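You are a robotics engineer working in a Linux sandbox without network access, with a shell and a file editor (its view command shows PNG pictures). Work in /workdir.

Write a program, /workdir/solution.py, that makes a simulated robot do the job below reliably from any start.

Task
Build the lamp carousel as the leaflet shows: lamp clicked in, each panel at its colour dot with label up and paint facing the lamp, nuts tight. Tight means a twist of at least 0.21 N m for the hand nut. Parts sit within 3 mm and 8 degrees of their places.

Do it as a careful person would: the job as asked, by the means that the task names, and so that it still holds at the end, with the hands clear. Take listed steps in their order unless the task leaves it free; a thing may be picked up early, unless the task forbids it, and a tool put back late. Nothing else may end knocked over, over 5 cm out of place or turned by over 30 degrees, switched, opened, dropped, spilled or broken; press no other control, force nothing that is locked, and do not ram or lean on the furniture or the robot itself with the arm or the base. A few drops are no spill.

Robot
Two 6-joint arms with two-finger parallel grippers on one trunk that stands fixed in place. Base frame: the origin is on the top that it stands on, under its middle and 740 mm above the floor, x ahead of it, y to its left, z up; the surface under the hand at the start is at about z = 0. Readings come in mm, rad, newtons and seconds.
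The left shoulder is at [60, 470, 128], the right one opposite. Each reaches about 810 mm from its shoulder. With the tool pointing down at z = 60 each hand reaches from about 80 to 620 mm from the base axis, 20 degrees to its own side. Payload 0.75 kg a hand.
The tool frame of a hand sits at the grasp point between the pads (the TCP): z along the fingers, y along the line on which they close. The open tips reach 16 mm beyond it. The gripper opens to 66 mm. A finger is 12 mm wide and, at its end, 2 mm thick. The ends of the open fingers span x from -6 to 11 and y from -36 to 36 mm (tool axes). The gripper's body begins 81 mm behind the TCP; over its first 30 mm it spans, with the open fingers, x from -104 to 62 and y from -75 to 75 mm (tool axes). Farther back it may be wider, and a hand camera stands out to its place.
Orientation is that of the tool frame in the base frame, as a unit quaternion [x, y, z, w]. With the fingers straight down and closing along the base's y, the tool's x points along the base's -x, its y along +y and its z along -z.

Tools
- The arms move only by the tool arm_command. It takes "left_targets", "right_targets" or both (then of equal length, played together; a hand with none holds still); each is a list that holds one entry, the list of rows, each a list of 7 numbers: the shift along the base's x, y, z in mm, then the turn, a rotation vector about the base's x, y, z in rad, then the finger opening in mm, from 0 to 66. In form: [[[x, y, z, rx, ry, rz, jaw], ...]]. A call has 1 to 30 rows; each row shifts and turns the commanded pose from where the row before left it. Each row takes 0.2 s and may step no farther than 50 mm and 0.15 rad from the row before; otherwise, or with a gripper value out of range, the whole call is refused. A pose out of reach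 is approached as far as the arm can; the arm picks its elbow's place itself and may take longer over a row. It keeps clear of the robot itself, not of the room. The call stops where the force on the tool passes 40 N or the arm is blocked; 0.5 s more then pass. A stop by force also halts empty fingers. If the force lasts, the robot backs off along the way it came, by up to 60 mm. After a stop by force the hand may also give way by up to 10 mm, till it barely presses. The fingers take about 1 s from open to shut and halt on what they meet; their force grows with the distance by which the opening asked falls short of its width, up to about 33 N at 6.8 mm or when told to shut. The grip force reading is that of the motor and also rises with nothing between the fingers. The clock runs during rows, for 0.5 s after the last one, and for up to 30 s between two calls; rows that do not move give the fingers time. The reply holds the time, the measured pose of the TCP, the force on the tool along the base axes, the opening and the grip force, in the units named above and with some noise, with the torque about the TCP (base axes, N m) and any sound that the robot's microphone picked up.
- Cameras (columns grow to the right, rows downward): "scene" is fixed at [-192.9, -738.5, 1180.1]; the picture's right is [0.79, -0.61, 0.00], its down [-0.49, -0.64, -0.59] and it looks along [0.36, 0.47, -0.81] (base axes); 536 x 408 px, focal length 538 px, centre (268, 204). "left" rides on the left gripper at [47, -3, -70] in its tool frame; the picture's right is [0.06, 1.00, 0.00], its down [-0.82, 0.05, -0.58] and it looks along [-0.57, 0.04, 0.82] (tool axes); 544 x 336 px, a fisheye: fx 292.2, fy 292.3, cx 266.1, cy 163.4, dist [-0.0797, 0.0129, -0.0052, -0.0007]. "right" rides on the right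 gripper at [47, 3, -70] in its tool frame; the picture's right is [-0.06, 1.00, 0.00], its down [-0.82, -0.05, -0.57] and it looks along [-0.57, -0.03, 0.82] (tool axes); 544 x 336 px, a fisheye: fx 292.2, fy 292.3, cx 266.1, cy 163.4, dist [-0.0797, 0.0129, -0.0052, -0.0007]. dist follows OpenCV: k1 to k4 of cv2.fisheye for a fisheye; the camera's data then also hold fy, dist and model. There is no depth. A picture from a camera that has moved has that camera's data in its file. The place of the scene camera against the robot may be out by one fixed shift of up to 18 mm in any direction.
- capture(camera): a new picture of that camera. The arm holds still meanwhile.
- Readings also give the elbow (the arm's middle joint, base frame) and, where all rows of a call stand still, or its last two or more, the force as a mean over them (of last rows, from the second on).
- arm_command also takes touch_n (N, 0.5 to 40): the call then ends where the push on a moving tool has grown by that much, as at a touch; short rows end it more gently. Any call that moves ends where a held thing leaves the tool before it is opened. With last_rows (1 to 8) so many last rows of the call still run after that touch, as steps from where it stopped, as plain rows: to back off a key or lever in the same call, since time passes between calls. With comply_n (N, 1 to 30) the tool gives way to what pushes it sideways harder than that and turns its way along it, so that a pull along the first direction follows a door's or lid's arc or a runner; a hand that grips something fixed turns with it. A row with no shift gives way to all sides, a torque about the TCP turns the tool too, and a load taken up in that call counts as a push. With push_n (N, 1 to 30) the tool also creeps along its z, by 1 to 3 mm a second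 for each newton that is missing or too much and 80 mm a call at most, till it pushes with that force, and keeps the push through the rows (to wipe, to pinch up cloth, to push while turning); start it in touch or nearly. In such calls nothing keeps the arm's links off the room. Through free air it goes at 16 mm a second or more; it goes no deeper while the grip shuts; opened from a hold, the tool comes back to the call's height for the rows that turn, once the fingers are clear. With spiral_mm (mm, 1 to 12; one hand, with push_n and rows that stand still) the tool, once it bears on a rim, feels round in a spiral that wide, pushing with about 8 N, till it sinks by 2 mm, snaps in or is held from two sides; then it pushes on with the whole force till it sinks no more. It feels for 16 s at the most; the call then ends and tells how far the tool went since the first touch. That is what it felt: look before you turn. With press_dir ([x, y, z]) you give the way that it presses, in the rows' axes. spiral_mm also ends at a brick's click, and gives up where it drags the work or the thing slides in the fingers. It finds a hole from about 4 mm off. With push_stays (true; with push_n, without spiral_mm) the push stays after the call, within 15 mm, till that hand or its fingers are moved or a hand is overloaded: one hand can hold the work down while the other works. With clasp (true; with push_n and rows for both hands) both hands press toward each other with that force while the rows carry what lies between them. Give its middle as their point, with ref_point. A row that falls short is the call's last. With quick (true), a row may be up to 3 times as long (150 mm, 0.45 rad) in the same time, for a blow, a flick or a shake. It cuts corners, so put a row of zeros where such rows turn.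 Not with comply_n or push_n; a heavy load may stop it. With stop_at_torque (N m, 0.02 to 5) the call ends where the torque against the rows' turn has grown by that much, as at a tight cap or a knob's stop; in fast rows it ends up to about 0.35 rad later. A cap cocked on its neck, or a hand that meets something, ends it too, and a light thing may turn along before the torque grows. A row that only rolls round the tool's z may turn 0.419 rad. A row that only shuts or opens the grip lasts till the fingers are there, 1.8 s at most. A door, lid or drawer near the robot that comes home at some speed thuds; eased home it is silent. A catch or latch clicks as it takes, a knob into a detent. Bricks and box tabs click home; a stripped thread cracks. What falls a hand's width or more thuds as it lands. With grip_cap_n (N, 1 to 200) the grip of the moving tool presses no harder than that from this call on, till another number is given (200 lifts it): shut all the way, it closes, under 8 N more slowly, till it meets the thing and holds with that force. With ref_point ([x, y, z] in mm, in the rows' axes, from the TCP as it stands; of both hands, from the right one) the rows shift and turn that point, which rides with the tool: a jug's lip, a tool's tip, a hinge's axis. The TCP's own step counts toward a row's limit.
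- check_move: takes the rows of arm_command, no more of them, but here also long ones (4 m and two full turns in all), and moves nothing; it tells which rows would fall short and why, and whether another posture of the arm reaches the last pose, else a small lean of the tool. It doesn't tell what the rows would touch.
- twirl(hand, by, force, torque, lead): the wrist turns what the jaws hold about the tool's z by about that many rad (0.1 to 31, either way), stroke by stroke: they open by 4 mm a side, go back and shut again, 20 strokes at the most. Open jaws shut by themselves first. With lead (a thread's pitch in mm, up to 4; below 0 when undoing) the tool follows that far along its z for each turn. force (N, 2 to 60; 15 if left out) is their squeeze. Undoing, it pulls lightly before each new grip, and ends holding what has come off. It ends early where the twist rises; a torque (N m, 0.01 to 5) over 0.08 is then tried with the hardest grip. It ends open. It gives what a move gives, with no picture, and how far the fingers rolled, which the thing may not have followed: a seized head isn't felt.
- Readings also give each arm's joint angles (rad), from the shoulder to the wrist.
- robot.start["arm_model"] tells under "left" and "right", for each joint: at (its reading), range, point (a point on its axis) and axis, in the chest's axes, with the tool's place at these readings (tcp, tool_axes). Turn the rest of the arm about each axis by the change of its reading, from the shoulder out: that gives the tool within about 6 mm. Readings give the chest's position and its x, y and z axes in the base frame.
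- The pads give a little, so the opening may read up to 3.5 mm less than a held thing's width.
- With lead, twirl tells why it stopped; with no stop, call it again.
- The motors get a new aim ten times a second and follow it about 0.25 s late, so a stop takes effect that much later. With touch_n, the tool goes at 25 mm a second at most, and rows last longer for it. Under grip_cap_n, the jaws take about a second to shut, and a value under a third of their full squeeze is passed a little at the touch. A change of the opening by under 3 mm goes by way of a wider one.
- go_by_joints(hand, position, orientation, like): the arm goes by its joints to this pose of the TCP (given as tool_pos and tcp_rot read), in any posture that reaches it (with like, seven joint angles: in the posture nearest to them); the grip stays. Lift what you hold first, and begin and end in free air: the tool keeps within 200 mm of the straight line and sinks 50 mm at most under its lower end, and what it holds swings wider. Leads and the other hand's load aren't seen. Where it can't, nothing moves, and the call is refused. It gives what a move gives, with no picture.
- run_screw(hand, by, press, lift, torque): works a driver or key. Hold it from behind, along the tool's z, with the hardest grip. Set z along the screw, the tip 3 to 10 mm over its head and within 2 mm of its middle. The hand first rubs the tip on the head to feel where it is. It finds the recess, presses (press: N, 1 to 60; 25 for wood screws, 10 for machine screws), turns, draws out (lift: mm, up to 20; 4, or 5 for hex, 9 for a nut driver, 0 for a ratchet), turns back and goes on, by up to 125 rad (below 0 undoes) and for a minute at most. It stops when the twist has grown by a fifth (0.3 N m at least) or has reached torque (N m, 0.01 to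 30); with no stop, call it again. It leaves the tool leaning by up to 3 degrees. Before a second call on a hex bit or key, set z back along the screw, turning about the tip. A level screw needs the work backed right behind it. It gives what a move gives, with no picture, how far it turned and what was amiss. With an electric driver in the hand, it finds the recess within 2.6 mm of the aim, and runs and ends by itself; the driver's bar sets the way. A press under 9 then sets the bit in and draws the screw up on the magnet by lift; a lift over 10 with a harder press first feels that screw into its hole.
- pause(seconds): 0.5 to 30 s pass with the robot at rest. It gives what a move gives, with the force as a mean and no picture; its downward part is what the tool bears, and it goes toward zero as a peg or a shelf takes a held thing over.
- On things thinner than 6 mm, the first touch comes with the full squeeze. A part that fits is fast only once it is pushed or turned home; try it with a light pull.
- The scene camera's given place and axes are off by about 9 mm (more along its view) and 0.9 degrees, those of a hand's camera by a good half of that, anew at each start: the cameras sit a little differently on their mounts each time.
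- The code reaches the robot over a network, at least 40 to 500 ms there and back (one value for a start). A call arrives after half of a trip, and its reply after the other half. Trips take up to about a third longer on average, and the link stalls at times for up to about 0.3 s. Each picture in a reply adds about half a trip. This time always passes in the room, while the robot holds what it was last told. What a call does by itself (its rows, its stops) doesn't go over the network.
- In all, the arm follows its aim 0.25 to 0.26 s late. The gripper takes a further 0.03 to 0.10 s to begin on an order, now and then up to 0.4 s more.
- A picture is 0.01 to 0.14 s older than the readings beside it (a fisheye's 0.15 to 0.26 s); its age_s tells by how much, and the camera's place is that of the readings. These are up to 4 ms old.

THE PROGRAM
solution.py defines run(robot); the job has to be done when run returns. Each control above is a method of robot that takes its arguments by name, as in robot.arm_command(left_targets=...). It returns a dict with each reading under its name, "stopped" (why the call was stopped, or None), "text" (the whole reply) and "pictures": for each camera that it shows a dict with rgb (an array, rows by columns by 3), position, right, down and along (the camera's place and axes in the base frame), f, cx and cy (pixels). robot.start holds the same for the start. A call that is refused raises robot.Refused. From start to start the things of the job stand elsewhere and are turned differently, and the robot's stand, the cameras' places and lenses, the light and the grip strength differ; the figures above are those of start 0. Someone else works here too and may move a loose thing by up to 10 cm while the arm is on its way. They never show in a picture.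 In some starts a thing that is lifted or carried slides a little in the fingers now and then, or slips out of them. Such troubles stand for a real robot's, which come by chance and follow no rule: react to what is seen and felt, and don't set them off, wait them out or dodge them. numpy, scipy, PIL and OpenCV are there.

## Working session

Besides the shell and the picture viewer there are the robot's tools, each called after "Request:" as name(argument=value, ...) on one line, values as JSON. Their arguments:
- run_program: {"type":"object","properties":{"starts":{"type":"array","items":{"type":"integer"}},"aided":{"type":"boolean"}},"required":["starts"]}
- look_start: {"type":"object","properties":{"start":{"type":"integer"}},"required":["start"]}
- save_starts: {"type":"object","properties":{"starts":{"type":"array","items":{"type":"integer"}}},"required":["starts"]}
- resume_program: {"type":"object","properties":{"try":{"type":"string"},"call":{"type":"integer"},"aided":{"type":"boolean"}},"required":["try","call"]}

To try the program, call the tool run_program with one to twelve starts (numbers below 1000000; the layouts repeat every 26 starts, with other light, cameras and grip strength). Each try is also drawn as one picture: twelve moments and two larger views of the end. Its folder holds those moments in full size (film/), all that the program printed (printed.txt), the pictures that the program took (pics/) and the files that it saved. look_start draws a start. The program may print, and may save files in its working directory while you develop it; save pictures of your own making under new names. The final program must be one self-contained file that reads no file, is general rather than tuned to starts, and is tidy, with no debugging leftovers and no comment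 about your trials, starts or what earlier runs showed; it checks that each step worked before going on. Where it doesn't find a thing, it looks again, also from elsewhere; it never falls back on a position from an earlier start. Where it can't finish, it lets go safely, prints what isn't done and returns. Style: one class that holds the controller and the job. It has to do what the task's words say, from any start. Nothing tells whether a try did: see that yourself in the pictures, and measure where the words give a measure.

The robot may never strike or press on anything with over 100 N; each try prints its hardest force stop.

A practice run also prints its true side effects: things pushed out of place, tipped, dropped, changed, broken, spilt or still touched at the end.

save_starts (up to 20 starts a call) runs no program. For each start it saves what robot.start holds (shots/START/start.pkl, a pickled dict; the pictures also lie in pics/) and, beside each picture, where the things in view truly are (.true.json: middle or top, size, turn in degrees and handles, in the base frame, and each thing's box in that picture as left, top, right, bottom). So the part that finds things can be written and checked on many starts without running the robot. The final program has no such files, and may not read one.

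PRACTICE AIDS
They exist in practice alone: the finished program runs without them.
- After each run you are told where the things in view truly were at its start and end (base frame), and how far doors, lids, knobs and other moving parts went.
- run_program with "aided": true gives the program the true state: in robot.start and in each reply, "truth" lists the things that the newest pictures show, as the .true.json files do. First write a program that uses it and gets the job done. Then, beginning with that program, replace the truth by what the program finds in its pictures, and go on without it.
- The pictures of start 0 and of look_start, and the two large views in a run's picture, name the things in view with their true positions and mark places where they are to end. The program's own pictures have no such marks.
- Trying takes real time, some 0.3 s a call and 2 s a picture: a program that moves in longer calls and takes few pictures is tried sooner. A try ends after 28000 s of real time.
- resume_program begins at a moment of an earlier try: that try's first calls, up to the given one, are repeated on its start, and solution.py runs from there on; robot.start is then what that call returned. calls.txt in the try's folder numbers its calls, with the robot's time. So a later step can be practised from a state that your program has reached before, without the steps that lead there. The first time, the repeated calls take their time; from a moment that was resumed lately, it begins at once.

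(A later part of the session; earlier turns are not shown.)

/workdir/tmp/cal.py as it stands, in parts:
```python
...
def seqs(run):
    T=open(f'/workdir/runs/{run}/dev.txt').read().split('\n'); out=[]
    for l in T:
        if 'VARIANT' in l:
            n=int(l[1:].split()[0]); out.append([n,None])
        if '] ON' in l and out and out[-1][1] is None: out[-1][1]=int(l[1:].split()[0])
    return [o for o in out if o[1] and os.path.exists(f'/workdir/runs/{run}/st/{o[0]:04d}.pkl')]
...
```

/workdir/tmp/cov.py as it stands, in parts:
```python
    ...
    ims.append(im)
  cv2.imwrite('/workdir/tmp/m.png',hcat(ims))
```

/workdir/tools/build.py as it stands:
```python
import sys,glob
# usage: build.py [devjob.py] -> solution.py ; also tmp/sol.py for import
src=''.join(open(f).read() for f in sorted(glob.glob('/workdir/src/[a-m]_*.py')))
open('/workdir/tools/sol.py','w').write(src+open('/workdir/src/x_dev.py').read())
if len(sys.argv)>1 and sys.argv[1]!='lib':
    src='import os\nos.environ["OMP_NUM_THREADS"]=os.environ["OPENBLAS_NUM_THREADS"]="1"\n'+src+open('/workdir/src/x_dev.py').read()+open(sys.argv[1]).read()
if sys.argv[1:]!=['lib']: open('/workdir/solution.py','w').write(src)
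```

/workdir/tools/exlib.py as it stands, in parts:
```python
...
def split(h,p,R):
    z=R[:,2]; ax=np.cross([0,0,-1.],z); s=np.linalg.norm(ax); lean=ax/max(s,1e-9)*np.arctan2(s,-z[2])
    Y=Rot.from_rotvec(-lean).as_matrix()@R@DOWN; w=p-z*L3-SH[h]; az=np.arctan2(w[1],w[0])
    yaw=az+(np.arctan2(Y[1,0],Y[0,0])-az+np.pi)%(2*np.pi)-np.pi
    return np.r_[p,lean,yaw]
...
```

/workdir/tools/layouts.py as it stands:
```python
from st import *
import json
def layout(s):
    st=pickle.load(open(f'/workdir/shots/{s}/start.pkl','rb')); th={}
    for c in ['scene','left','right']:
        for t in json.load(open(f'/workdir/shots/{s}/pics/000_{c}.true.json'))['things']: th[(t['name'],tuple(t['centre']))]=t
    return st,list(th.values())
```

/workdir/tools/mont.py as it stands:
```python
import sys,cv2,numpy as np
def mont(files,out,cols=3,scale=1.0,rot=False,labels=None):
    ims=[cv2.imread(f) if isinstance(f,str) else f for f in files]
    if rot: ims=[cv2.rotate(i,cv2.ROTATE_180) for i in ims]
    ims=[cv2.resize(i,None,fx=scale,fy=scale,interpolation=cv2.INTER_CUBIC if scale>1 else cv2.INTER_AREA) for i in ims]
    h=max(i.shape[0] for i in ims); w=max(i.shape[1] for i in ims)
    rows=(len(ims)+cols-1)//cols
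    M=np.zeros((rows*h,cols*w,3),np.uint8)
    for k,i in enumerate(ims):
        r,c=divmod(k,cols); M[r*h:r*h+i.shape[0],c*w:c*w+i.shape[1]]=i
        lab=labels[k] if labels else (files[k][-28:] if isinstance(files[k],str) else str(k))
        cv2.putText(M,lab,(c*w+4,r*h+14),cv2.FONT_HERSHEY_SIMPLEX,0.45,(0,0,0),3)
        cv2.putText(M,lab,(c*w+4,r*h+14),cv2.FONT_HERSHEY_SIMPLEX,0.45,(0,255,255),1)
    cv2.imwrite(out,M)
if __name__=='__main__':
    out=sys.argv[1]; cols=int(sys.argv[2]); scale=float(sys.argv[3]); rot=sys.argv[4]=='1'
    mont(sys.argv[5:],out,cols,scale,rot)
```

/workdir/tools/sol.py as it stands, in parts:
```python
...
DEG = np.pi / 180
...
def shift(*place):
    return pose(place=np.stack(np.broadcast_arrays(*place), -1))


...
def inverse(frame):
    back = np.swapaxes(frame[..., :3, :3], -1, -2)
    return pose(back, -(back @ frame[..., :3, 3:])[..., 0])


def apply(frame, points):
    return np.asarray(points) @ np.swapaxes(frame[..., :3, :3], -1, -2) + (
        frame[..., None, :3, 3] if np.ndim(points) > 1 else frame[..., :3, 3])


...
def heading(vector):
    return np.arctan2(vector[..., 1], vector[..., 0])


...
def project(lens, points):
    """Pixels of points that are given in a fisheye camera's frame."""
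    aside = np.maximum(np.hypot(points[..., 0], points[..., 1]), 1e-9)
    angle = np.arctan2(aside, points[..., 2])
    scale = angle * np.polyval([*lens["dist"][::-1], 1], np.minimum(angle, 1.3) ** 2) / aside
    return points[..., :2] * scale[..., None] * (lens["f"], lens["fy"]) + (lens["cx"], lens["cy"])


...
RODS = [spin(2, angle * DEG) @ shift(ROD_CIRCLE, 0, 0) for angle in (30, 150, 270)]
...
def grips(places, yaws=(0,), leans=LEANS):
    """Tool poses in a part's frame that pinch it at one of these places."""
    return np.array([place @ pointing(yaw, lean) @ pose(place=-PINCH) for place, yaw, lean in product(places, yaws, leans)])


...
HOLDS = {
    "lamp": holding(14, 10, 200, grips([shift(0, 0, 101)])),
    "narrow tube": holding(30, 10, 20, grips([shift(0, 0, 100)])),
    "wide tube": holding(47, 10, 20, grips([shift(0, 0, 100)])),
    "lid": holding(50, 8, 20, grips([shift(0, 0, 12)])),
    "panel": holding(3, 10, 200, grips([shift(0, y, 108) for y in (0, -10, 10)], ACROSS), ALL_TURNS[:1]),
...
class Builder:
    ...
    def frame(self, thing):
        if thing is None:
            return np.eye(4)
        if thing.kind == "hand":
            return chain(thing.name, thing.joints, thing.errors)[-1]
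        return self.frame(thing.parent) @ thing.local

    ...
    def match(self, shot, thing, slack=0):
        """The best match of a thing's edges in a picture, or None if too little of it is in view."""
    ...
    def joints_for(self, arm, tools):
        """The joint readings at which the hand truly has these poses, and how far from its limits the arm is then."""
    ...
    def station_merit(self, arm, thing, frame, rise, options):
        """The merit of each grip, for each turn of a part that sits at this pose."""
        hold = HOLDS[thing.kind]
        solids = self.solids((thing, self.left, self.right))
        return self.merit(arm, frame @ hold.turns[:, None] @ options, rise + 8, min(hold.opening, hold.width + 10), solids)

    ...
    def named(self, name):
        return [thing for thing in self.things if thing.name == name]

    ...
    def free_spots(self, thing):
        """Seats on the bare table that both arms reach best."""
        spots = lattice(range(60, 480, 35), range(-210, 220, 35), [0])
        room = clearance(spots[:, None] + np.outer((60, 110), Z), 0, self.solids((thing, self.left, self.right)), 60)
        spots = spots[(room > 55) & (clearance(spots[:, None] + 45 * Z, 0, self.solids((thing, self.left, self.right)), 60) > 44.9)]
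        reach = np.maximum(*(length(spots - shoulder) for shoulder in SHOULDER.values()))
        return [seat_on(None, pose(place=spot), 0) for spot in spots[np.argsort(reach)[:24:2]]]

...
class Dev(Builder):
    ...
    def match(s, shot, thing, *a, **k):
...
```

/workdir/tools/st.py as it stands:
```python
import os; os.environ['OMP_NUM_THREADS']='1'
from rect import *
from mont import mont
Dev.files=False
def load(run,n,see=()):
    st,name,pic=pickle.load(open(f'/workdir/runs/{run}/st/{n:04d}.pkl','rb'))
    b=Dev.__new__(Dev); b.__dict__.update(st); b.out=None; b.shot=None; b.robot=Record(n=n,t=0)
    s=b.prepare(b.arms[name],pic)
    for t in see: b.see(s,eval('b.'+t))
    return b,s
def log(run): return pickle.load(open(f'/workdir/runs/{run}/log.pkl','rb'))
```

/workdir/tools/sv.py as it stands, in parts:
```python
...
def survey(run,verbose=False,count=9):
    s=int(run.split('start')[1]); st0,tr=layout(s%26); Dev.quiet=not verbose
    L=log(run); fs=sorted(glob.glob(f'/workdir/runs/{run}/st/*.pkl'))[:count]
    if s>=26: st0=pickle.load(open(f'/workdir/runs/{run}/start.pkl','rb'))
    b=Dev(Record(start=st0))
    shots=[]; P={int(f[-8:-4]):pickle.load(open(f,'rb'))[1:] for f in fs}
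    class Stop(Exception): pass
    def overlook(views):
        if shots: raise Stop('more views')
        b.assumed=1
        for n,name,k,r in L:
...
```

```bash
cd /workdir; cat tools/dry.py; cat tmp/j_drops.py; grep -h -E "DROP|LANDED" runs/022_start{78,79,81,85,89,95,103}/dev.txt | cut -c1-170 | head -130
```

```text
# dry.py layouts... : the whole job against an ideal kinematic stand-in, to catch code errors and planning dead ends
import sys; sys.path.insert(0,'/workdir/tools')
from layouts import *
class Mock:
    Refused=KeyError
    def __init__(s,st):
        s.start=st; s.cmd={k:Builder.tool_reading(st,k) for k in SHOULDER}; s.q={k:solve_joints(k,s.cmd[k])[0] for k in SHOULDER}; s.w={k:66. for k in SHOULDER}; s.frozen=False; s.width=0; s.t=0; s.twist=0.06
    def reply(s):
        r={'stopped':None,'text':'','time_s':s.t,'heard':'snap'}
        for k in SHOULDER:
            T=chain(k,s.q[k])[-1]; r.update({k+'_tool_pos':T[:3,3].tolist(),k+'_tcp_rot':Rotation.from_matrix(T[:3,:3]).as_quat().tolist(),k+'_width':s.w[k],k+'_gripper_force':0,k+'_contact_force':[0,0,0],k+'_torque':[0,0,s.twist]})
        return r
    def arm_command(s,**kw):
        for k in SHOULDER:
            rows=kw.get(k+'_targets',[[]])[0]; assert len(rows)<=30
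            for row in rows:
                assert length(np.array(row[:3]))<=50 and length(np.array(row[3:6]))<=0.15,row
                s.cmd[k]=pose(Rotation.from_rotvec(row[3:6]).as_matrix()@s.cmd[k][:3,:3],s.cmd[k][:3,3]+row[:3]); a,m=solve_joints(k,s.cmd[k]); s.t+=0.2
                if m<0.8 or (a<JOINT_LOW-0.02).any() or (a>JOINT_HIGH+0.02).any(): s.bad.append((k,a.round(2).tolist(),round(m,1)))
                sag,fr=trailing(k,a)
                if not s.frozen: s.q[k]=np.clip(s.q[k],a-sag-fr,a-sag+fr)
                s.w[k]=row[6] if row[6]>0 else s.width
        s.t+=0.7; return s.reply()
    def go_by_joints(s,hand,position,orientation): return s.reply()
    def capture(s,camera): s.t+=0.4; return {}
class Dry(Dev):
    def snap(s,arm): s.robot.capture(camera=arm.name); return Record(arm=arm)
    def see(s,shot,thing,*a,**k):
        s.correct(thing,shot.arm.camera,np.zeros(6),np.diag(np.repeat([0.6,0.006],3)**-2.)); return True
    def shut_on(s,arm,thing,force): s.robot.r.width=HOLDS[thing.kind].width-0.5; Dev.shut_on(s,arm,thing,force)
    def slide(s,arm,way,*a,**k):
        s.robot.r.frozen=sys._getframe(1).f_code.co_name=='bites'; Dev.slide(s,arm,way,*a,**k); s.robot.r.frozen=False
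    def turn_nut(s,arm,nut,angle): s.robot.r.twist=0.06+np.clip(0.6*(nut.turned+angle-38),0,0.28); return Dev.turn_nut(s,arm,nut,angle)
    def survey(s): pass
    def real(s,t): pass
    def note(s,*a):
        if a[0]=='===': s.story.append(f'{a[1][:3]}:{a[2][0].upper()}{a[6]}({a[4]:.2f})'.replace('(0.','(.'))
        if a[0]=='MISHAP': s.story.append(f'!!{a[1]}'); raise LookupError(traceback.format_exc() if s.loud else 'mishap')
        if a[0]=='travel' and a[-1]: s.story.append('~')
        if s.loud: Dev.note(s,*a)
    def watch(s,*a):
        r=Dev.watch(s,*a)
        if not r: s.story.append('(no watch)')
        return r
def setup(k,loud=False):
    st,tr=layout(k); m=Mock(st); m.bad=[]; b=Dry(m); b.story=[]; b.loud=loud; b.from_truth(tr)
    for arm in b.arms.values():
        s=develop(st['pictures'][arm.name],MAT); s.arm=arm; arm.window=Record(lens=s.lens,free=s.free&~b.finger_mask(s,66))
    b.stand=b.add('ring stand',shift(0,0,-14)@b.ring.local@spin(2,45*DEG),np.zeros(6))
    pts=np.vstack([balls(placed(b.frame(t),SOLIDS[t.kind])) for t in b.things])
    for x in range(380,600,10):
        fr=shift(x,b.base.local[1,3]-75,0)
        if min((distance_to(so,pts[:,:3])-pts[:,3]).min() for so in placed(fr,SOLIDS['leaflet']))>25 and x>b.base.local[0,3]+143: break
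    b.add('leaflet',fr,np.zeros(6))
    while len(b.named('nut'))<3:
        p=b.rng.uniform((50,-350,0),(300,-150,0))
        if clearance((p+13*Z)[None,None],0,b.solids(),60)[0]>12.9 and min(distance_to(so,(p+13*Z)[None])[0] for so in b.solids())>45: b.add('nut',pose(place=p),(2,2,.02,1e-4,1e-4,.1)).seat=seat_on(None,pose(place=p),0)
    return b,m
if __name__=='__main__':
  for k in map(int,[a for a in sys.argv[1:] if a.isdigit()]):
    t0=time.process_time(); b,m=setup(k,'v' in sys.argv); Dev.quiet=not b.loud
    for arm in b.arms.values(): b.park(arm)
    b.work(); print(k,f'cpu{time.process_time()-t0:.0f} calls {b.robot.n} t{m.t:.0f}',' '.join(b.story),'BAD',len(m.bad),m.bad[:2],flush=True)

NAMES = {'lamp': 'xenon lamp', 'narrow tube': 'narrow filter tube', 'wide tube': 'wide filter tube', 'lid': 'filter lid', 'spacer': 'spacer tube', 'ring': 'top ring', 'nut': 'hand nut'}

def drops(b):
    rng = np.random.default_rng(int(abs(b.robot.start['left_tool_pos'][0] * 1000 + b.robot.start['right_tool_pos'][1] * 77)))
    b.survey()
    panels = [b.named(n)[0] for n in STEPS[4:10]]
    rest = [b.named('lamp')[0], b.named('narrow tube')[0], b.named('wide tube')[0], b.named('lid')[0], *b.named('spacer')[:2], *b.named('nut')[:2]]
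    order = [panels[0], rest[0], panels[1], rest[6], rest[1], panels[2], rest[4], rest[2], panels[3], rest[3], panels[4], rest[7], rest[5], b.named('ring')[0]]
    tall = []
    for thing in order:
        if b.robot.n > 385: break
        if any(length(p - b.frame(thing)[:2, 3]) < 80 for p in tall): continue
        seat = seat_on(b.base, SLOTS[thing.name.split()[0]], 16) if thing.kind == 'panel' else seat_on(b.base, shift(0, 0, PLATE), 126 if 'tube' in thing.kind or thing.kind in ('spacer', 'nut', 'lid', 'ring') else 14)
        try:
            move = b.plan(thing, seat, [seat_on(b.base, s, 16) for s in SLOTS.values()] if thing.kind == 'panel' else b.free_spots(thing)[:4] if thing.kind in STANDS_ALONE else ())
            if move.merit <= 0: b.note('no plan', thing.name); continue
            arm = move.arm; b.park(b.other(arm)); b.take(arm, thing, move.grip)
            merit = b.station_merit(arm, thing, b.frame(move.seat.parent) @ move.seat.local, move.seat.gates[0], inverse(thing.local)[None])
            goal = b.frame(move.seat.parent) @ shift(0, 0, move.seat.gates[0] + 13) @ move.seat.local @ HOLDS[thing.kind].turns[merit.argmax()] @ inverse(thing.local)
            k = int(rng.choice([2, 3, 4, 5, 6, 8, 11])); send = b.send
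            b.send = lambda a, c, *x, **y: send(a, c[:k], *x, **y)
            try: b.travel(arm, goal)
            finally: del b.send
            at = b.frame(thing); b.set_jaw(arm, min(66, HOLDS[thing.kind].width + 12)); arm.held = None
            b.assume(thing, None, shift(0, 0, -600), np.zeros(6))
            b.slide(arm, 30 * Z, PINCH); b.robot.pause(seconds=3)
            b.note('DROP', thing.name, b.things.index(thing) if False else [i for i, t in enumerate(b.things) if t is thing][0], 'rows', k, 'from', at[:3, 3].round())
            eyes = []
            def liking(eye, point): return min([length(unit(eye - point) - e) for e in eyes] + [0.7]) + 0.8 * unit(eye - point)[2] * (1 if eyes else 3)
            def view(point, near, far):
                shot = b.look_at(point, near, far, lambda eye: liking(eye, point)); eyes.append(unit(b.camera_of(shot)[:3, 3] - point))
                for t in b.things:
                    if t.kind in ('base', 'panel rack', 'lamp rack'): b.see(shot, t)
            point = at[:3, 3] * (1, 1, 0) + 20 * Z
            for _ in range(3): view(point, 300, 400)
            tr = b.robot.truth; tr = tr['things'] if isinstance(tr, dict) else tr
            tr = [t for t in tr if t['name'] == (NAMES.get(thing.kind) or thing.name.replace('panel', 'exposure panel'))]
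            b.note('LANDED', thing.name, tr)
            if tr and (thing.kind not in ('nut', 'spacer') or tr[0]['tilt'] > 5):
                point = np.array(tr[0]['centre'])
                if tr[0]['foot_top_z'][1] > 60: tall.append(point[:2])
            eyes.clear()
            for _ in range(2): view(point, 170, 260)
            b.note('DONE', thing.name)
        except (RuntimeError, LookupError) as e:
            b.note('MISHAP', e)
            for arm in b.arms.values():
                try:
                    if arm.held: b.set_jaw(arm, 66); b.assume(arm.held, None, shift(0, 0, -600), np.zeros(6)); arm.held = None
                    b.back_off(arm)
                except RuntimeError: pass

def nuts(b):
    b.to_do = STEPS[10:]; fit = b.regroup
    def regroup(thing):
        if b.robot.n > 430: raise LookupError('out of calls')
        fit(thing)
    b.regroup = regroup; b.work()

def run(robot):
    dev_run(robot, nuts if layout_of(robot) in (6, 9, 14, 20, 24) else drops)
[45 111s cpu24] DROP blue panel 12 rows 6 from [ 71. 153.  66.]
[53 133s cpu27] LANDED blue panel [{'name': 'blue exposure panel', 'centre': [41.0, 96.0, 6.0], 'size': [50.0, 3.0, 120.0], 'yaw': -40.0, 'tilt': 94, 'foot_top_z': [0.0, 
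[71 174s cpu31] DROP lamp 5 rows 4 from [ 248. -196.   62.]
[78 190s cpu32] LANDED lamp [{'name': 'xenon lamp', 'centre': [258.0, -194.0, 69.0], 'size': [14.0, 14.0, 126.0], 'yaw': -87.0, 'tilt': 0, 'foot_top_z': [6.0, 132.0]}]
[98 236s cpu37] DROP yellow panel 10 rows 2 from [-32. 272.  59.]
[107 260s cpu39] LANDED yellow panel [{'name': 'yellow exposure panel', 'centre': [-85.0, 213.0, 2.0], 'size': [50.0, 3.0, 120.0], 'yaw': -55.0, 'tilt': 90, 'foot_top_z':
[127 309s cpu45] DROP narrow tube 17 rows 4 from [ 181. -348.   71.]
[134 327s cpu46] LANDED narrow tube [{'name': 'narrow filter tube', 'centre': [191.0, -349.0, 57.0], 'size': [30.0, 30.0, 114.0], 'yaw': 91.0, 'tilt': 0, 'foot_top_z': [0
[153 364s cpu50] DROP red panel 14 rows 6 from [ 74. 263. 111.]
[160 382s cpu51] LANDED red panel [{'name': 'red exposure panel', 'centre': [46.0, 260.0, 62.0], 'size': [50.0, 3.0, 120.0], 'yaw': -58.0, 'tilt': 41, 'foot_top_z': [8.0,
[177 416s cpu54] DROP wide tube 16 rows 2 from [321. -77.  30.]
[185 438s cpu55] LANDED wide tube [{'name': 'wide filter tube', 'centre': [330.0, -76.0, 57.0], 'size': [47.0, 47.0, 114.0], 'yaw': -69.0, 'tilt': 0, 'foot_top_z': [0.0, 
[205 472s cpu59] DROP lid 18 rows 2 from [ 170. -246.   26.]
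[212 489s cpu60] LANDED lid [{'name': 'filter lid', 'centre': [154.0, -261.0, 9.0], 'size': [50.0, 50.0, 17.0], 'yaw': 176.0, 'tilt': 0, 'foot_top_z': [0.0, 17.0]}]
[231 525s cpu64] DROP spacer 7 rows 3 from [ 273. -291.   95.]
[238 540s cpu66] LANDED spacer [{'name': 'spacer tube', 'centre': [266.0, -245.0, 67.0], 'size': [14.0, 14.0, 122.0], 'yaw': -81.0, 'tilt': 0, 'foot_top_z': [6.0, 128.0]}
[38 98s cpu27] DROP blue panel 13 rows 3 from [134. 243.  93.]
[47 120s cpu29] LANDED blue panel [{'name': 'blue exposure panel', 'centre': [164.0, 223.0, 57.0], 'size': [50.0, 3.0, 120.0], 'yaw': -129.0, 'tilt': 37, 'foot_top_z': [8
[64 157s cpu31] DROP lamp 5 rows 11 from [305. -39.  47.]
[72 178s cpu33] LANDED lamp [{'name': 'xenon lamp', 'centre': [304.0, -38.0, 79.0], 'size': [14.0, 14.0, 126.0], 'yaw': -78.0, 'tilt': 0, 'foot_top_z': [16.0, 142.0]}]
[93 224s cpu37] DROP yellow panel 15 rows 6 from [215. 346. 174.]
[101 244s cpu39] LANDED yellow panel [{'name': 'yellow exposure panel', 'centre': [244.0, 322.0, 57.0], 'size': [50.0, 3.0, 120.0], 'yaw': -129.0, 'tilt': 37, 'foot_top_z
[120 287s cpu43] DROP narrow tube 17 rows 3 from [ 271. -196.   68.]
[128 308s cpu44] LANDED narrow tube [{'name': 'narrow filter tube', 'centre': [318.0, -153.0, 15.0], 'size': [30.0, 30.0, 114.0], 'yaw': -49.0, 'tilt': 90, 'foot_top_z': 
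[145 345s cpu47] DROP spacer 6 rows 6 from [ 350. -127.  109.]
[153 364s cpu48] LANDED spacer [{'name': 'spacer tube', 'centre': [286.0, -86.0, 32.0], 'size': [14.0, 14.0, 122.0], 'yaw': -117.0, 'tilt': 99, 'foot_top_z': [14.0, 50.0]
[170 401s cpu51] DROP wide tube 16 rows 11 from [ 325. -122.  156.]
[178 423s cpu53] LANDED wide tube [{'name': 'wide filter tube', 'centre': [403.0, -170.0, 25.0], 'size': [47.0, 47.0, 114.0], 'yaw': -109.0, 'tilt': 92, 'foot_top_z': [-1
[197 467s cpu56] DROP lid 18 rows 4 from [ 442. -396.   87.]
[204 483s cpu57] LANDED lid [{'name': 'filter lid', 'centre': [386.0, -362.0, 13.0], 'size': [50.0, 50.0, 17.0], 'yaw': -93.0, 'tilt': 168, 'foot_top_z': [0.0, 27.0]}]
[221 520s cpu61] DROP spacer 7 rows 4 from [ 369. -229.   86.]
[228 537s cpu62] LANDED spacer [{'name': 'spacer tube', 'centre': [283.0, -73.0, 31.0], 'size': [14.0, 14.0, 122.0], 'yaw': 19.0, 'tilt': 98, 'foot_top_z': [13.0, 49.0]},
[36 90s cpu23] DROP blue panel 13 rows 3 from [164. 184.  48.]
[44 109s cpu25] LANDED blue panel [{'name': 'blue exposure panel', 'centre': [98.0, 112.0, 2.0], 'size': [50.0, 3.0, 120.0], 'yaw': -32.0, 'tilt': 90, 'foot_top_z': [0.0,
[63 157s cpu29] DROP lamp 5 rows 3 from [ 365. -132.   42.]
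[71 177s cpu30] LANDED lamp [{'name': 'xenon lamp', 'centre': [365.0, -135.0, 63.0], 'size': [14.0, 14.0, 126.0], 'yaw': -84.0, 'tilt': 0, 'foot_top_z': [0.0, 126.0]}]
[91 216s cpu34] DROP yellow panel 15 rows 4 from [162. 344.  96.]
[99 235s cpu36] LANDED yellow panel [{'name': 'yellow exposure panel', 'centre': [161.0, 342.0, 68.0], 'size': [50.0, 3.0, 120.0], 'yaw': -100.0, 'tilt': 4, 'foot_top_z':
[118 272s cpu40] DROP red panel 11 rows 4 from [225. 270.  88.]
[126 291s cpu42] LANDED red panel [{'name': 'red exposure panel', 'centre': [226.0, 267.0, 68.0], 'size': [50.0, 3.0, 120.0], 'yaw': -100.0, 'tilt': 3, 'foot_top_z': [8.0
[143 326s cpu44] DROP spacer 6 rows 4 from [ 370. -159.   82.]
[150 341s cpu45] LANDED spacer [{'name': 'spacer tube', 'centre': [372.0, -162.0, 67.0], 'size': [14.0, 14.0, 122.0], 'yaw': -53.0, 'tilt': 0, 'foot_top_z': [6.0, 128.0]}
[169 383s cpu48] DROP wide tube 16 rows 8 from [ 320. -108.  106.]
[177 404s cpu49] LANDED wide tube [{'name': 'wide filter tube', 'centre': [348.0, -189.0, 27.0], 'size': [47.0, 47.0, 114.0], 'yaw': 54.0, 'tilt': 86, 'foot_top_z': [-4.0
[193 434s cpu52] DROP lid 18 rows 6 from [ 248. -406.   57.]
[200 453s cpu54] LANDED lid [{'name': 'filter lid', 'centre': [246.0, -409.0, 9.0], 'size': [50.0, 50.0, 17.0], 'yaw': -50.0, 'tilt': 0, 'foot_top_z': [0.0, 17.0]}]
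[216 485s cpu57] DROP spacer 7 rows 2 from [ 386. -256.   61.]
[225 508s cpu58] LANDED spacer [{'name': 'spacer tube', 'centre': [434.0, -195.0, 11.0], 'size': [14.0, 14.0, 122.0], 'yaw': -133.0, 'tilt': 94, 'foot_top_z': [-3.0, 25.0
[38 95s cpu25] DROP blue panel 13 rows 4 from [138. 163.  51.]
[46 114s cpu27] LANDED blue panel [{'name': 'blue exposure panel', 'centre': [84.0, 97.0, 2.0], 'size': [50.0, 3.0, 120.0], 'yaw': -21.0, 'tilt': 90, 'foot_top_z': [0.0, 
[65 159s cpu32] DROP lamp 5 rows 4 from [ 316. -114.   48.]
[74 183s cpu33] LANDED lamp [{'name': 'xenon lamp', 'centre': [385.0, -127.0, 7.0], 'size': [14.0, 14.0, 126.0], 'yaw': 98.0, 'tilt': 90, 'foot_top_z': [-2.0, 17.0]}]
[95 232s cpu38] DROP yellow panel 15 rows 8 from [131. 345. 145.]
[102 251s cpu39] LANDED yellow panel [{'name': 'yellow exposure panel', 'centre': [187.0, 402.0, 25.0], 'size': [50.0, 3.0, 120.0], 'yaw': -67.0, 'tilt': 90, 'foot_top_z'
[120 291s cpu43] DROP narrow tube 17 rows 11 from [ 222. -139.  181.]
[128 310s cpu45] LANDED narrow tube [{'name': 'narrow filter tube', 'centre': [233.0, -204.0, 15.0], 'size': [30.0, 30.0, 114.0], 'yaw': 7.0, 'tilt': 90, 'foot_top_z': [-
[145 342s cpu48] DROP red panel 11 rows 6 from [198. 254. 114.]
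[152 359s cpu49] LANDED red panel [{'name': 'red exposure panel', 'centre': [261.0, 241.0, 24.0], 'size': [50.0, 3.0, 120.0], 'yaw': -104.0, 'tilt': 92, 'foot_top_z': [20
[170 394s cpu52] DROP spacer 6 rows 2 from [ 355. -205.   61.]
[178 415s cpu53] LANDED spacer [{'name': 'spacer tube', 'centre': [358.0, -200.0, 67.0], 'size': [14.0, 14.0, 122.0], 'yaw': -78.0, 'tilt': 0, 'foot_top_z': [6.0, 128.0]}
[195 453s cpu56] DROP wide tube 16 rows 11 from [293. -53.  97.]
[202 471s cpu58] LANDED wide tube [{'name': 'wide filter tube', 'centre': [286.0, -179.0, 23.0], 'size': [47.0, 47.0, 114.0], 'yaw': 173.0, 'tilt': 90, 'foot_top_z': [-3.
[221 505s cpu60] DROP orange panel 10 rows 5 from [182. 170.  42.]
[229 524s cpu61] LANDED orange panel [{'name': 'orange exposure panel', 'centre': [109.0, 160.0, 7.0], 'size': [50.0, 3.0, 120.0], 'yaw': -95.0, 'tilt': 91, 'foot_top_z':
[247 563s cpu64] DROP lid 18 rows 6 from [ 454. -345.   82.]
[253 577s cpu65] LANDED lid [{'name': 'filter lid', 'centre': [468.0, -337.0, 9.0], 'size': [50.0, 50.0, 17.0], 'yaw': 149.0, 'tilt': 0, 'foot_top_z': [0.0, 17.0]}]
[272 616s cpu69] DROP green panel 14 rows 8 from [182. 221.  86.]
[279 632s cpu71] LANDED green panel [{'name': 'green exposure panel', 'centre': [61.0, 122.0, 7.0], 'size': [50.0, 3.0, 120.0], 'yaw': 115.0, 'tilt': 93, 'foot_top_z': [1
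[297 668s cpu74] DROP spacer 7 rows 4 from [ 351. -208.   79.]
[305 688s cpu76] LANDED spacer [{'name': 'spacer tube', 'centre': [308.0, -150.0, 7.0], 'size': [14.0, 14.0, 122.0], 'yaw': 175.0, 'tilt': 90, 'foot_top_z': [-3.0, 16.0]}
[36 105s cpu25] DROP blue panel 13 rows 8 from [172. 184.  68.]
[44 127s cpu27] LANDED blue panel [{'name': 'blue exposure panel', 'centre': [103.0, 176.0, 6.0], 'size': [50.0, 3.0, 120.0], 'yaw': -113.0, 'tilt': 90, 'foot_top_z': [0.
[62 169s cpu30] DROP lamp 5 rows 5 from [ 271. -134.   61.]
[69 187s cpu32] LANDED lamp [{'name': 'xenon lamp', 'centre': [235.0, -69.0, 22.0], 'size': [14.0, 14.0, 126.0], 'yaw': 25.0, 'tilt': 88, 'foot_top_z': [11.0, 32.0]}]
[90 242s cpu41] DROP yellow panel 15 rows 2 from [157. 349.  57.]
[98 263s cpu42] LANDED yellow panel [{'name': 'yellow exposure panel', 'centre': [80.0, 303.0, 6.0], 'size': [50.0, 3.0, 120.0], 'yaw': 79.0, 'tilt': 94, 'foot_top_z': [0
[117 320s cpu48] DROP narrow tube 17 rows 8 from [ 354. -297.  132.]
[125 342s cpu50] LANDED narrow tube [{'name': 'narrow filter tube', 'centre': [334.0, -225.0, 15.0], 'size': [30.0, 30.0, 114.0], 'yaw': -164.0, 'tilt': 90, 'foot_top_z':
[147 389s cpu54] DROP red panel 11 rows 3 from [204. 273.  70.]
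[154 408s cpu56] LANDED red panel [{'name': 'red exposure panel', 'centre': [267.0, 259.0, 17.0], 'size': [50.0, 3.0, 120.0], 'yaw': -98.0, 'tilt': 105, 'foot_top_z': [0.
[171 448s cpu58] DROP spacer 6 rows 5 from [281. -90. 103.]
[178 468s cpu60] LANDED spacer [{'name': 'spacer tube', 'centre': [278.0, -85.0, 61.0], 'size': [14.0, 14.0, 122.0], 'yaw': -37.0, 'tilt': 0, 'foot_top_z': [0.0, 122.0]},
[194 506s cpu62] DROP wide tube 16 rows 3 from [  82. -187.   43.]
[202 529s cpu63] LANDED wide tube [{'name': 'wide filter tube', 'centre': [64.0, -268.0, 24.0], 'size': [47.0, 47.0, 114.0], 'yaw': -10.0, 'tilt': 90, 'foot_top_z': [-6.0
[222 574s cpu66] DROP orange panel 10 rows 3 from [225. 210.  61.]
[229 591s cpu67] LANDED orange panel [{'name': 'orange exposure panel', 'centre': [218.0, 211.0, 68.0], 'size': [50.0, 3.0, 120.0], 'yaw': -96.0, 'tilt': 4, 'foot_top_z':
[246 636s cpu72] DROP lid 18 rows 8 from [ 287. -385.  159.]
[252 650s cpu73] LANDED lid [{'name': 'filter lid', 'centre': [284.0, -382.0, 9.0], 'size': [50.0, 50.0, 17.0], 'yaw': 53.0, 'tilt': 0, 'foot_top_z': [0.0, 17.0]}]
[269 692s cpu77] DROP green panel 14 rows 2 from [175. 300.  51.]
[277 715s cpu78] LANDED green panel [{'name': 'green exposure panel', 'centre': [201.0, 298.0, 57.0], 'size': [50.0, 3.0, 120.0], 'yaw': -88.0, 'tilt': 37, 'foot_top_z': 
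[296 758s cpu82] DROP spacer 7 rows 3 from [ 306. -190.   77.]
[303 778s cpu84] LANDED spacer [{'name': 'spacer tube', 'centre': [278.0, -85.0, 61.0], 'size': [14.0, 14.0, 122.0], 'yaw': -37.0, 'tilt': 0, 'foot_top_z': [0.0, 122.0]},
[38 103s cpu25] DROP blue panel 12 rows 2 from [218. 156.  52.]
[46 125s cpu26] LANDED blue panel [{'name': 'blue exposure panel', 'centre': [236.0, 111.0, 52.0], 'size': [50.0, 3.0, 120.0], 'yaw': -67.0, 'tilt': 84, 'foot_top_z': [20
[63 161s cpu29] DROP lamp 5 rows 2 from [ 383. -154.   39.]
[70 180s cpu31] LANDED lamp [{'name': 'xenon lamp', 'centre': [410.0, -89.0, 7.0], 'size': [14.0, 14.0, 126.0], 'yaw': -24.0, 'tilt': 90, 'foot_top_z': [-1.0, 16.0]}]
[90 226s cpu35] DROP yellow panel 10 rows 4 from [168. 273.  66.]
[98 249s cpu36] LANDED yellow panel [{'name': 'yellow exposure panel', 'centre': [183.0, 234.0, 69.0], 'size': [50.0, 3.0, 120.0], 'yaw': -63.0, 'tilt': 48, 'foot_top_z':
[115 288s cpu40] DROP narrow tube 17 rows 5 from [222. -23.  81.]
[123 310s cpu41] LANDED narrow tube [{'name': 'narrow filter tube', 'centre': [147.0, -19.0, 23.0], 'size': [30.0, 30.0, 114.0], 'yaw': 92.0, 'tilt': 99, 'foot_top_z': [-
[144 361s cpu46] DROP red panel 14 rows 4 from [266. 240. 109.]
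[152 380s cpu47] LANDED red panel [{'name': 'red exposure panel', 'centre': [236.0, 231.0, 73.0], 'size': [50.0, 3.0, 120.0], 'yaw': -68.0, 'tilt': 34, 'foot_top_z': [20.
[170 423s cpu49] DROP spacer 6 rows 8 from [354. -71. 127.]
[178 445s cpu51] LANDED spacer [{'name': 'spacer tube', 'centre': [353.0, -71.0, 93.0], 'size': [14.0, 14.0, 122.0], 'yaw': -53.0, 'tilt': 0, 'foot_top_z': [32.0, 154.0]}
[195 486s cpu53] DROP wide tube 16 rows 6 from [104. -94.  82.]
[202 505s cpu56] LANDED wide tube [{'name': 'wide filter tube', 'centre': [89.0, -173.0, 24.0], 'size': [47.0, 47.0, 114.0], 'yaw': -10.0, 'tilt': 90, 'foot_top_z': [-10.
[219 548s cpu59] DROP lid 18 rows 11 from [170.  -3. 190.]
[225 564s cpu61] LANDED lid [{'name': 'filter lid', 'centre': [134.0, 24.0, 9.0], 'size': [50.0, 50.0, 17.0], 'yaw': -62.0, 'tilt': 180, 'foot_top_z': [0.0, 17.0]}]
[243 614s cpu66] DROP spacer 7 rows 4 from [ 394. -207.   86.]
[250 635s cpu67] LANDED spacer [{'name': 'spacer tube', 'centre': [356.0, -155.0, 7.0], 'size': [14.0, 14.0, 122.0], 'yaw': -35.0, 'tilt': 90, 'foot_top_z': [-3.0, 16.0]}
[36 92s cpu22] DROP blue panel 12 rows 5 from [186. 174.  54.]
[43 107s cpu24] LANDED blue panel [{'name': 'blue exposure panel', 'centre': [194.0, 98.0, 11.0], 'size': [50.0, 3.0, 120.0], 'yaw': 166.0, 'tilt': 90, 'foot_top_z': [0.0
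[61 154s cpu36] DROP lamp 5 rows 3 from [ 256. -139.   56.]
[68 173s cpu38] LANDED lamp [{'name': 'xenon lamp', 'centre': [261.0, -135.0, 69.0], 'size': [14.0, 14.0, 126.0], 'yaw': -78.0, 'tilt': 0, 'foot_top_z': [6.0, 132.0]}]
[85 208s cpu41] DROP yellow panel 10 rows 2 from [134. 336.  59.]
[93 224s cpu42] LANDED yellow panel [{'name': 'yellow exposure panel', 'centre': [140.0, 338.0, 68.0], 'size': [50.0, 3.0, 120.0], 'yaw': -74.0, 'tilt': 0, 'foot_top_z': 
[111 264s cpu46] DROP narrow tube 17 rows 5 from [143.  48.  97.]
[118 279s cpu48] LANDED narrow tube [{'name': 'narrow filter tube', 'centre': [31.0, 75.0, 15.0], 'size': [30.0, 30.0, 114.0], 'yaw': 67.0, 'tilt': 90, 'foot_top_z': [-3.
[136 324s cpu52] DROP red panel 14 rows 3 from [223. 298.  74.]
[144 342s cpu53] LANDED red panel [{'name': 'red exposure panel', 'centre': [224.0, 336.0, 70.0], 'size': [50.0, 3.0, 120.0], 'yaw': -69.0, 'tilt': 44, 'foot_top_z': [9.0
[161 378s cpu56] DROP wide tube 16 rows 5 from [ 204. -123.   84.]
[168 395s cpu58] LANDED wide tube [{'name': 'wide filter tube', 'centre': [242.0, -62.0, 44.0], 'size': [47.0, 47.0, 114.0], 'yaw': -180.0, 'tilt': 67, 'foot_top_z': [-9.
[187 440s cpu62] DROP orange panel 15 rows 8 from [278. 201. 129.]
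[195 460s cpu63] LANDED orange panel [{'name': 'orange exposure panel', 'centre': [230.0, 185.0, 15.0], 'size': [50.0, 3.0, 120.0], 'yaw': -85.0, 'tilt': 77, 'foot_top_z'
[217 505s cpu67] DROP lid 18 rows 4 from [ 385. -128.   97.]
[224 525s cpu68] LANDED lid [{'name': 'filter lid', 'centre': [390.0, -127.0, 9.0], 'size': [50.0, 50.0, 17.0], 'yaw': -127.0, 'tilt': 0, 'foot_top_z': [0.0, 17.0]}]
[241 560s cpu72] DROP spacer 7 rows 4 from [ 269. -239.  119.]
[250 583s cpu73] LANDED spacer [{'name': 'spacer tube', 'centre': [268.0, -187.0, 67.0], 'size': [14.0, 14.0, 122.0], 'yaw': -84.0, 'tilt': 0, 'foot_top_z': [6.0, 128.0]}
```

```bash
cd /workdir; python3 tools/build.py lib; cat > tmp/t.py <<'E'
import sys; sys.path.insert(0,'/workdir/tools')
from st import *
import glob
Dev.quiet=True
for run,n in (('023_start84',377),('023_start93',151),('023_start98',145),('023_start92',158),('023_start88',376),('023_start94',151)):
    ns=sorted(int(f[-8:-4]) for f in glob.glob(f'runs/{run}/st/*.pkl')); m=max(x for x in ns if x<=n)
    b,s=load(run,m); 
    if not hasattr(b,'misfits'): b.misfits=[]
    print(run,'base',b.base.local[:2,3].round(),'leaflet',b.named('leaflet')[0].local[:2,3].round(),round(heading(b.named('leaflet')[0].local[:3,0])/DEG))
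    hold=HOLDS['nut']; nut=[t for t in b.named('nut') if t.parent is None][0]
    for t in b.named('nut'):
        if t.parent is None:
            print(' nut',t.local[:2,3].round(),[b.station_merit(a,t,b.frame(t),10,hold.grips).max(0).round(2) for a in b.arms.values()])
    for rod in RODS:
        fr=b.frame(b.base)@rod@shift(0,0,150)
        print(' rod',fr[:2,3].round(),[b.station_merit(a,nut,fr,3,hold.grips).max(0).round(2) for a in b.arms.values()], 'margin', [b.joints_for(a,fr@hold.grips[0])[1].round() for a in b.arms.values()])
    print(' spots',[x.local[:2,3].tolist() for x in b.free_spots(nut)])
E
python3 tmp/t.py
```

```text
023_start84 base [229.  42.] leaflet [438. -18.] 0
 nut [ 233. -106.] [array([-1., -1., -1., -1., -1., -1., -1.]), array([-1., -1., -1., -1., -1., -1., -1.])]
 rod [186. 124.] [array([0.55, 0.54, 0.54, 0.54, 0.54, 0.54, 0.54]), array([-1.  , -1.  , -1.  , -1.  , -1.  ,  0.49,  0.53])] margin [np.float64(-6.0), np.float64(-54.0)]
 rod [179. -37.] [array([0.25, 0.46, 0.54, 0.54, 0.54, 0.54, 0.54]), array([0.54, 0.54, 0.54, 0.54, 0.53, 0.54, 0.54])] margin [np.float64(27.0), np.float64(6.0)]
 rod [322.  38.] [array([0.69, 0.88, 0.86, 0.84, 0.82, 0.79, 0.76]), array([-1.  , -1.  , -1.  ,  0.49,  0.78,  0.79,  0.76])] margin [np.float64(38.0), np.float64(-19.0)]
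 spots [[95.0, -70.0], [60.0, 105.0], [95.0, -105.0], [165.0, -105.0], [60.0, -140.0], [130.0, -140.0], [200.0, -140.0], [95.0, -175.0], [165.0, -175.0], [200.0, -175.0], [60.0, -210.0], [130.0, -210.0]]
023_start93 base [344. -63.] leaflet [ 494. -126.] 0
 nut [ 257. -232.] [array([-1., -1., -1., -1., -1., -1., -1.]), array([0.53, 0.5 , 0.47, 0.44, 0.4 , 0.33, 0.29])]
 nut [ 141. -295.] [array([-1., -1., -1., -1., -1., -1., -1.]), array([0.54, 0.51, 0.45, 0.41, 0.38, 0.32, 0.28])]
 nut [  80. -289.] [array([-1., -1., -1., -1., -1., -1., -1.]), array([0.54, 0.48, 0.43, 0.4 , 0.37, 0.32, 0.28])]
 rod [ 379. -149.] [array([-1., -1., -1., -1., -1., -1., -1.]), array([0.94, 0.92, 0.89, 0.87, 0.85, 0.82, 0.8 ])] margin [np.float64(-139.0), np.float64(65.0)]
 rod [400.  11.] [array([-1.  , -1.  , -1.  ,  0.43,  0.77,  0.82,  0.8 ]), array([-1.  , -1.  , -1.  , -1.  ,  0.5 ,  0.82,  0.8 ])] margin [np.float64(-23.0), np.float64(-38.0)]
 rod [252. -51.] [array([-1.  , -1.  ,  0.4 ,  0.76,  0.85,  0.82,  0.8 ]), array([0.94, 0.92, 0.89, 0.87, 0.85, 0.82, 0.8 ])] margin [np.float64(-10.0), np.float64(64.0)]
 spots [[130.0, 0.0], [200.0, 0.0], [130.0, 35.0], [165.0, -35.0], [95.0, 70.0], [130.0, 70.0], [165.0, -70.0], [235.0, 70.0], [60.0, 105.0], [95.0, -105.0], [130.0, -105.0], [60.0, -140.0]]
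023_start98 base [326. -20.] leaflet [ 474. -102.] -2
 nut [ 210. -189.] [array([-1. , -1. , -1. , -1. , -1. , -1. ,  0.3]), array([0.53, 0.5 , 0.47, 0.45, 0.4 , 0.34, 0.29])]
 nut [  42. -135.] [array([-1.  ,  0.05,  0.36,  0.45,  0.43,  0.37,  0.32]), array([0.54, 0.5 , 0.48, 0.45, 0.41, 0.35, 0.29])]
 nut [ 248. -391.] [array([-1., -1., -1., -1., -1., -1., -1.]), array([0.54, 0.51, 0.46, 0.42, 0.38, 0.32, 0.28])]
 rod [403.  31.] [array([-1.  , -1.  ,  0.52,  0.82,  0.85,  0.82,  0.8 ]), array([-1. , -1. , -1. , -1. , -1. ,  0.8,  0.8])] margin [np.float64(-3.0), np.float64(-52.0)]
 rod [243.  21.] [array([0.94, 0.92, 0.89, 0.87, 0.85, 0.82, 0.8 ]), array([0.39, 0.75, 0.89, 0.87, 0.85, 0.82, 0.8 ])] margin [np.float64(56.0), np.float64(26.0)]
 rod [ 332. -113.] [array([-1.  , -1.  , -1.  , -1.  , -1.  , -1.  ,  0.76]), array([0.94, 0.92, 0.89, 0.87, 0.85, 0.82, 0.8 ])] margin [np.float64(-83.0), np.float64(47.0)]
 spots [[130.0, 0.0], [130.0, 35.0], [95.0, 70.0], [165.0, 70.0], [60.0, 105.0], [130.0, 105.0], [200.0, -105.0], [235.0, 105.0], [95.0, -140.0], [130.0, -140.0], [165.0, -140.0], [200.0, -140.0]]
023_start92 base [282. -60.] leaflet [ 458. -142.] -2
 nut [ 283. -264.] [array([-1., -1., -1., -1., -1., -1., -1.]), array([0.53, 0.5 , 0.46, 0.44, 0.4 , 0.34, 0.29])]
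 nut [ 103. -307.] [array([-1., -1., -1., -1., -1., -1., -1.]), array([0.51, 0.44, 0.41, 0.38, 0.36, 0.32, 0.28])]
 nut [  97. -166.] [array([-1.  , -1.  , -1.  , -1.  ,  0.27,  0.39,  0.35]), array([0.54, 0.51, 0.48, 0.44, 0.4 , 0.34, 0.29])]
 rod [360.  -9.] [array([-1.  , -1.  , -1.  ,  0.61,  0.85,  0.82,  0.8 ]), array([-1.  , -1.  ,  0.57,  0.85,  0.85,  0.82,  0.8 ])] margin [np.float64(-15.0), np.float64(-1.0)]
 rod [199. -19.] [array([0.69, 0.92, 0.89, 0.87, 0.85, 0.82, 0.8 ]), array([0.94, 0.92, 0.89, 0.87, 0.85, 0.82, 0.8 ])] margin [np.float64(39.0), np.float64(62.0)]
 rod [ 288. -153.] [array([-1.  , -1.  , -1.  , -1.  , -1.  , -1.  ,  0.29]), array([0.94, 0.92, 0.89, 0.87, 0.85, 0.82, 0.8 ])] margin [np.float64(-107.0), np.float64(52.0)]
 spots [[130.0, 0.0], [130.0, 35.0], [95.0, 70.0], [130.0, 70.0], [60.0, 105.0], [95.0, 105.0], [60.0, 140.0], [410.0, 35.0], [375.0, 70.0], [410.0, 70.0], [165.0, -175.0], [60.0, -210.0]]
023_start88 base [279.  -3.] leaflet [490. -78.] 0
 nut [ 250. -159.] [array([-1., -1., -1., -1., -1., -1., -1.]), array([-1.  , -1.  , -1.  , -1.  , -1.  , -1.  ,  0.22])]
 rod [360.  43.] [array([0.24, 0.46, 0.54, 0.54, 0.54, 0.54, 0.54]), array([-1.  , -1.  , -1.  , -1.  ,  0.21,  0.53,  0.53])] margin [np.float64(27.0), np.float64(-44.0)]
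 rod [199.  44.] [array([0.55, 0.54, 0.54, 0.54, 0.54, 0.54, 0.54]), array([-1.  ,  0.32,  0.51,  0.54,  0.54,  0.54,  0.54])] margin [np.float64(58.0), np.float64(15.0)]
 rod [279. -96.] [array([-1. , -1. , -1. , -1. , -1. ,  0.8,  0.8]), array([0.94, 0.92, 0.89, 0.87, 0.85, 0.82, 0.8 ])] margin [np.float64(-52.0), np.float64(32.0)]
 spots [[130.0, 0.0], [130.0, 35.0], [95.0, 70.0], [130.0, 70.0], [60.0, 105.0], [95.0, -105.0], [130.0, -105.0], [165.0, -105.0], [60.0, -140.0], [95.0, 140.0], [130.0, -140.0], [200.0, -140.0]]
023_start94 base [326. -19.] leaflet [ 498. -174.] -2
 nut [ 159. -131.] [array([-1.  , -1.  ,  0.3 ,  0.42,  0.43,  0.38,  0.33]), array([0.53, 0.5 , 0.48, 0.45, 0.42, 0.35, 0.3 ])]
 nut [ 151. -201.] [array([-1.  , -1.  , -1.  , -1.  , -1.  ,  0.11,  0.32]), array([0.54, 0.51, 0.48, 0.45, 0.41, 0.34, 0.29])]
 nut [ 132. -320.] [array([-1., -1., -1., -1., -1., -1., -1.]), array([-1.  , -1.  , -1.  ,  0.23,  0.35,  0.3 ,  0.27])]
 rod [400.  37.] [array([-1.  , -1.  ,  0.6 ,  0.87,  0.85,  0.82,  0.8 ]), array([-1.  , -1.  , -1.  , -1.  , -1.  ,  0.74,  0.8 ])] margin [np.float64(1.0), np.float64(-58.0)]
 rod [240.  18.] [array([0.94, 0.92, 0.89, 0.87, 0.85, 0.82, 0.8 ]), array([0.46, 0.79, 0.89, 0.87, 0.85, 0.82, 0.8 ])] margin [np.float64(53.0), np.float64(29.0)]
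 rod [ 337. -111.] [array([-1.  , -1.  , -1.  , -1.  , -1.  , -1.  ,  0.73]), array([0.94, 0.92, 0.89, 0.87, 0.85, 0.82, 0.8 ])] margin [np.float64(-85.0), np.float64(62.0)]
 spots [[95.0, 70.0], [130.0, 70.0], [165.0, 70.0], [60.0, -105.0], [95.0, 105.0], [130.0, -105.0], [165.0, 105.0], [200.0, -105.0], [235.0, 105.0], [60.0, 140.0], [95.0, -140.0], [130.0, -140.0]]
```

```bash
cd /workdir; cat > tmp/t.py <<'E'
import sys; sys.path.insert(0,'/workdir/tools')
from st import *
import glob
Dev.quiet=True
for run,n in (('023_start84',377),('023_start88',376),('023_start94',151)):
    ns=sorted(int(f[-8:-4]) for f in glob.glob(f'runs/{run}/st/*.pkl')); m=max(x for x in ns if x<=n)
    b,s=load(run,m); 
    if not hasattr(b,'misfits'): b.misfits=[]
    print([(t.name,b.frame(t)[:2,3].round().tolist()) for t in b.things if t.parent is None])
    b.things=[t for t in b.things if t.kind not in ('lamp','narrow tube','wide tube','lid')]
    hold=HOLDS['nut']
    g=grips([shift(-1, 0, 11)], leans=np.array([0, 4, 8, 12, 16, 24, 32,42,50]) * DEG)
    for t in b.named('nut'):
        if t.parent is None:
            print(' nut',t.local[:2,3].round(),[b.station_merit(a,t,b.frame(t),10,g).max(0).round(2) for a in b.arms.values()])
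E
python3 tmp/t.py
```

```text
[('base', [229.0, 42.0]), ('leaflet', [438.0, -18.0]), ('ring stand', [406.0, 369.0]), ('lamp rack', [296.0, -210.0]), ('panel rack', [124.0, 271.0]), ('wide tube', [222.0, -279.0]), ('narrow tube', [390.0, -85.0]), ('lid', [394.0, -220.0]), ('nut', [233.0, -106.0])]
 nut [ 233. -106.] [array([-1., -1., -1., -1., -1., -1., -1., -1., -1.]), array([-1.  , -1.  , -1.  , -1.  , -1.  , -1.  ,  0.15,  0.27,  0.26])]
[('base', [279.0, -3.0]), ('leaflet', [490.0, -78.0]), ('ring stand', [434.0, 279.0]), ('lamp rack', [405.0, -286.0]), ('panel rack', [174.0, 266.0]), ('wide tube', [271.0, -234.0]), ('narrow tube', [452.0, -112.0]), ('lid', [289.0, -374.0]), ('nut', [250.0, -159.0])]
 nut [ 250. -159.] [array([-1.  , -1.  , -1.  , -1.  , -1.  , -1.  , -1.  , -1.  ,  0.05]), array([-1.  , -1.  , -1.  , -1.  , -1.  , -1.  ,  0.29,  0.27,  0.26])]
[('base', [326.0, -19.0]), ('leaflet', [498.0, -174.0]), ('ring stand', [472.0, 293.0]), ('lamp rack', [371.0, -260.0]), ('panel rack', [242.0, 287.0]), ('wide tube', [62.0, -288.0]), ('narrow tube', [165.0, -7.0]), ('lid', [391.0, -423.0]), ('nut', [159.0, -131.0]), ('nut', [151.0, -201.0]), ('nut', [132.0, -320.0])]
 nut [ 159. -131.] [array([-1.  , -1.  ,  0.3 ,  0.42,  0.43,  0.38,  0.35,  0.29,  0.01]), array([0.54, 0.51, 0.48, 0.45, 0.42, 0.35, 0.3 , 0.27, 0.26])]
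 nut [ 151. -201.] [array([-1.  , -1.  , -1.  , -1.  , -1.  ,  0.11,  0.32,  0.31,  0.22]), array([0.54, 0.51, 0.48, 0.45, 0.41, 0.34, 0.29, 0.26, 0.26])]
 nut [ 132. -320.] [array([-1., -1., -1., -1., -1., -1., -1., -1., -1.]), array([0.49, 0.43, 0.4 , 0.38, 0.36, 0.31, 0.28, 0.26, 0.21])]
```

```bash
cd /workdir; cat > tools/drops.py <<'E'
import sys; sys.path.insert(0,'/workdir/tools')
from st import *
import glob,re
Dev.quiet=True
def cases():
    out=[]
    for s in (78,79,81,85,89,95,103):
        run=f'022_start{s}'; ns=sorted(int(f[-8:-4]) for f in glob.glob(f'/workdir/runs/{run}/st/*.pkl')); c=None
        for l in open(f'/workdir/runs/{run}/dev.txt'):
            m=re.match(r'\[(\d+) \S+ \S+\] (DROP|LANDED|DONE) (.*)',l)
            if not m: continue
            n=int(m[1])
            if m[2]=='DROP':
                g=re.match(r'(.*) (\d+) rows (\d+) from \[(.*)\]',m[3]); c=Record(run=run,name=g[1],index=int(g[2]),at=np.array(g[4].split(),float),n0=n)
            elif m[2]=='LANDED': c.truth=eval(m[3][m[3].index('['):]); c.far=[x for x in ns if c.n0<x<=n]; c.n1=n
            else: c.near=[x for x in ns if c.n1<x<=n]; out.append(c)
    return out
def pic(run,n): return pickle.load(open(f'/workdir/runs/{run}/st/{n:04d}.pkl','rb'))
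def around(run,n,p,half=70,sc=2):
    st,name,pc=pic(run,n); b=Dev.__new__(Dev); b.__dict__.update(st)
    u,v=np.clip(project(pc,apply(inverse(b.frame(b.arms[name].camera)),p)),half,(544-half,336-half)).astype(int)
    return cv2.rotate(cv2.resize(pc['rgb'][v-half:v+half,u-half:u+half,::-1],None,fx=sc,fy=sc,interpolation=cv2.INTER_CUBIC),cv2.ROTATE_180)
if __name__=='__main__':
    C=[c for c in cases() if re.search(sys.argv[1],c.name) and c.truth and c.truth[0]['tilt']>10][int(sys.argv[2]):int(sys.argv[3])]
    ims=[];lab=[]
    for c in C:
        t=c.truth[0]
        for n in (c.far[0],c.near[0],c.near[-1]):
            ims.append(around(c.run,n,np.array(t['centre']),*( (65,2) if n==c.far[0] else (110,1.18)))); lab.append(f"{c.run[9:]}:{n} {c.name[:6]} t{t['tilt']} z{t['centre'][2]:.0f}")
    mont(ims,'/workdir/tmp/m.png',6,labels=lab)
E
python3 tools/drops.py panel 0 10
```

```text
(no output)
```

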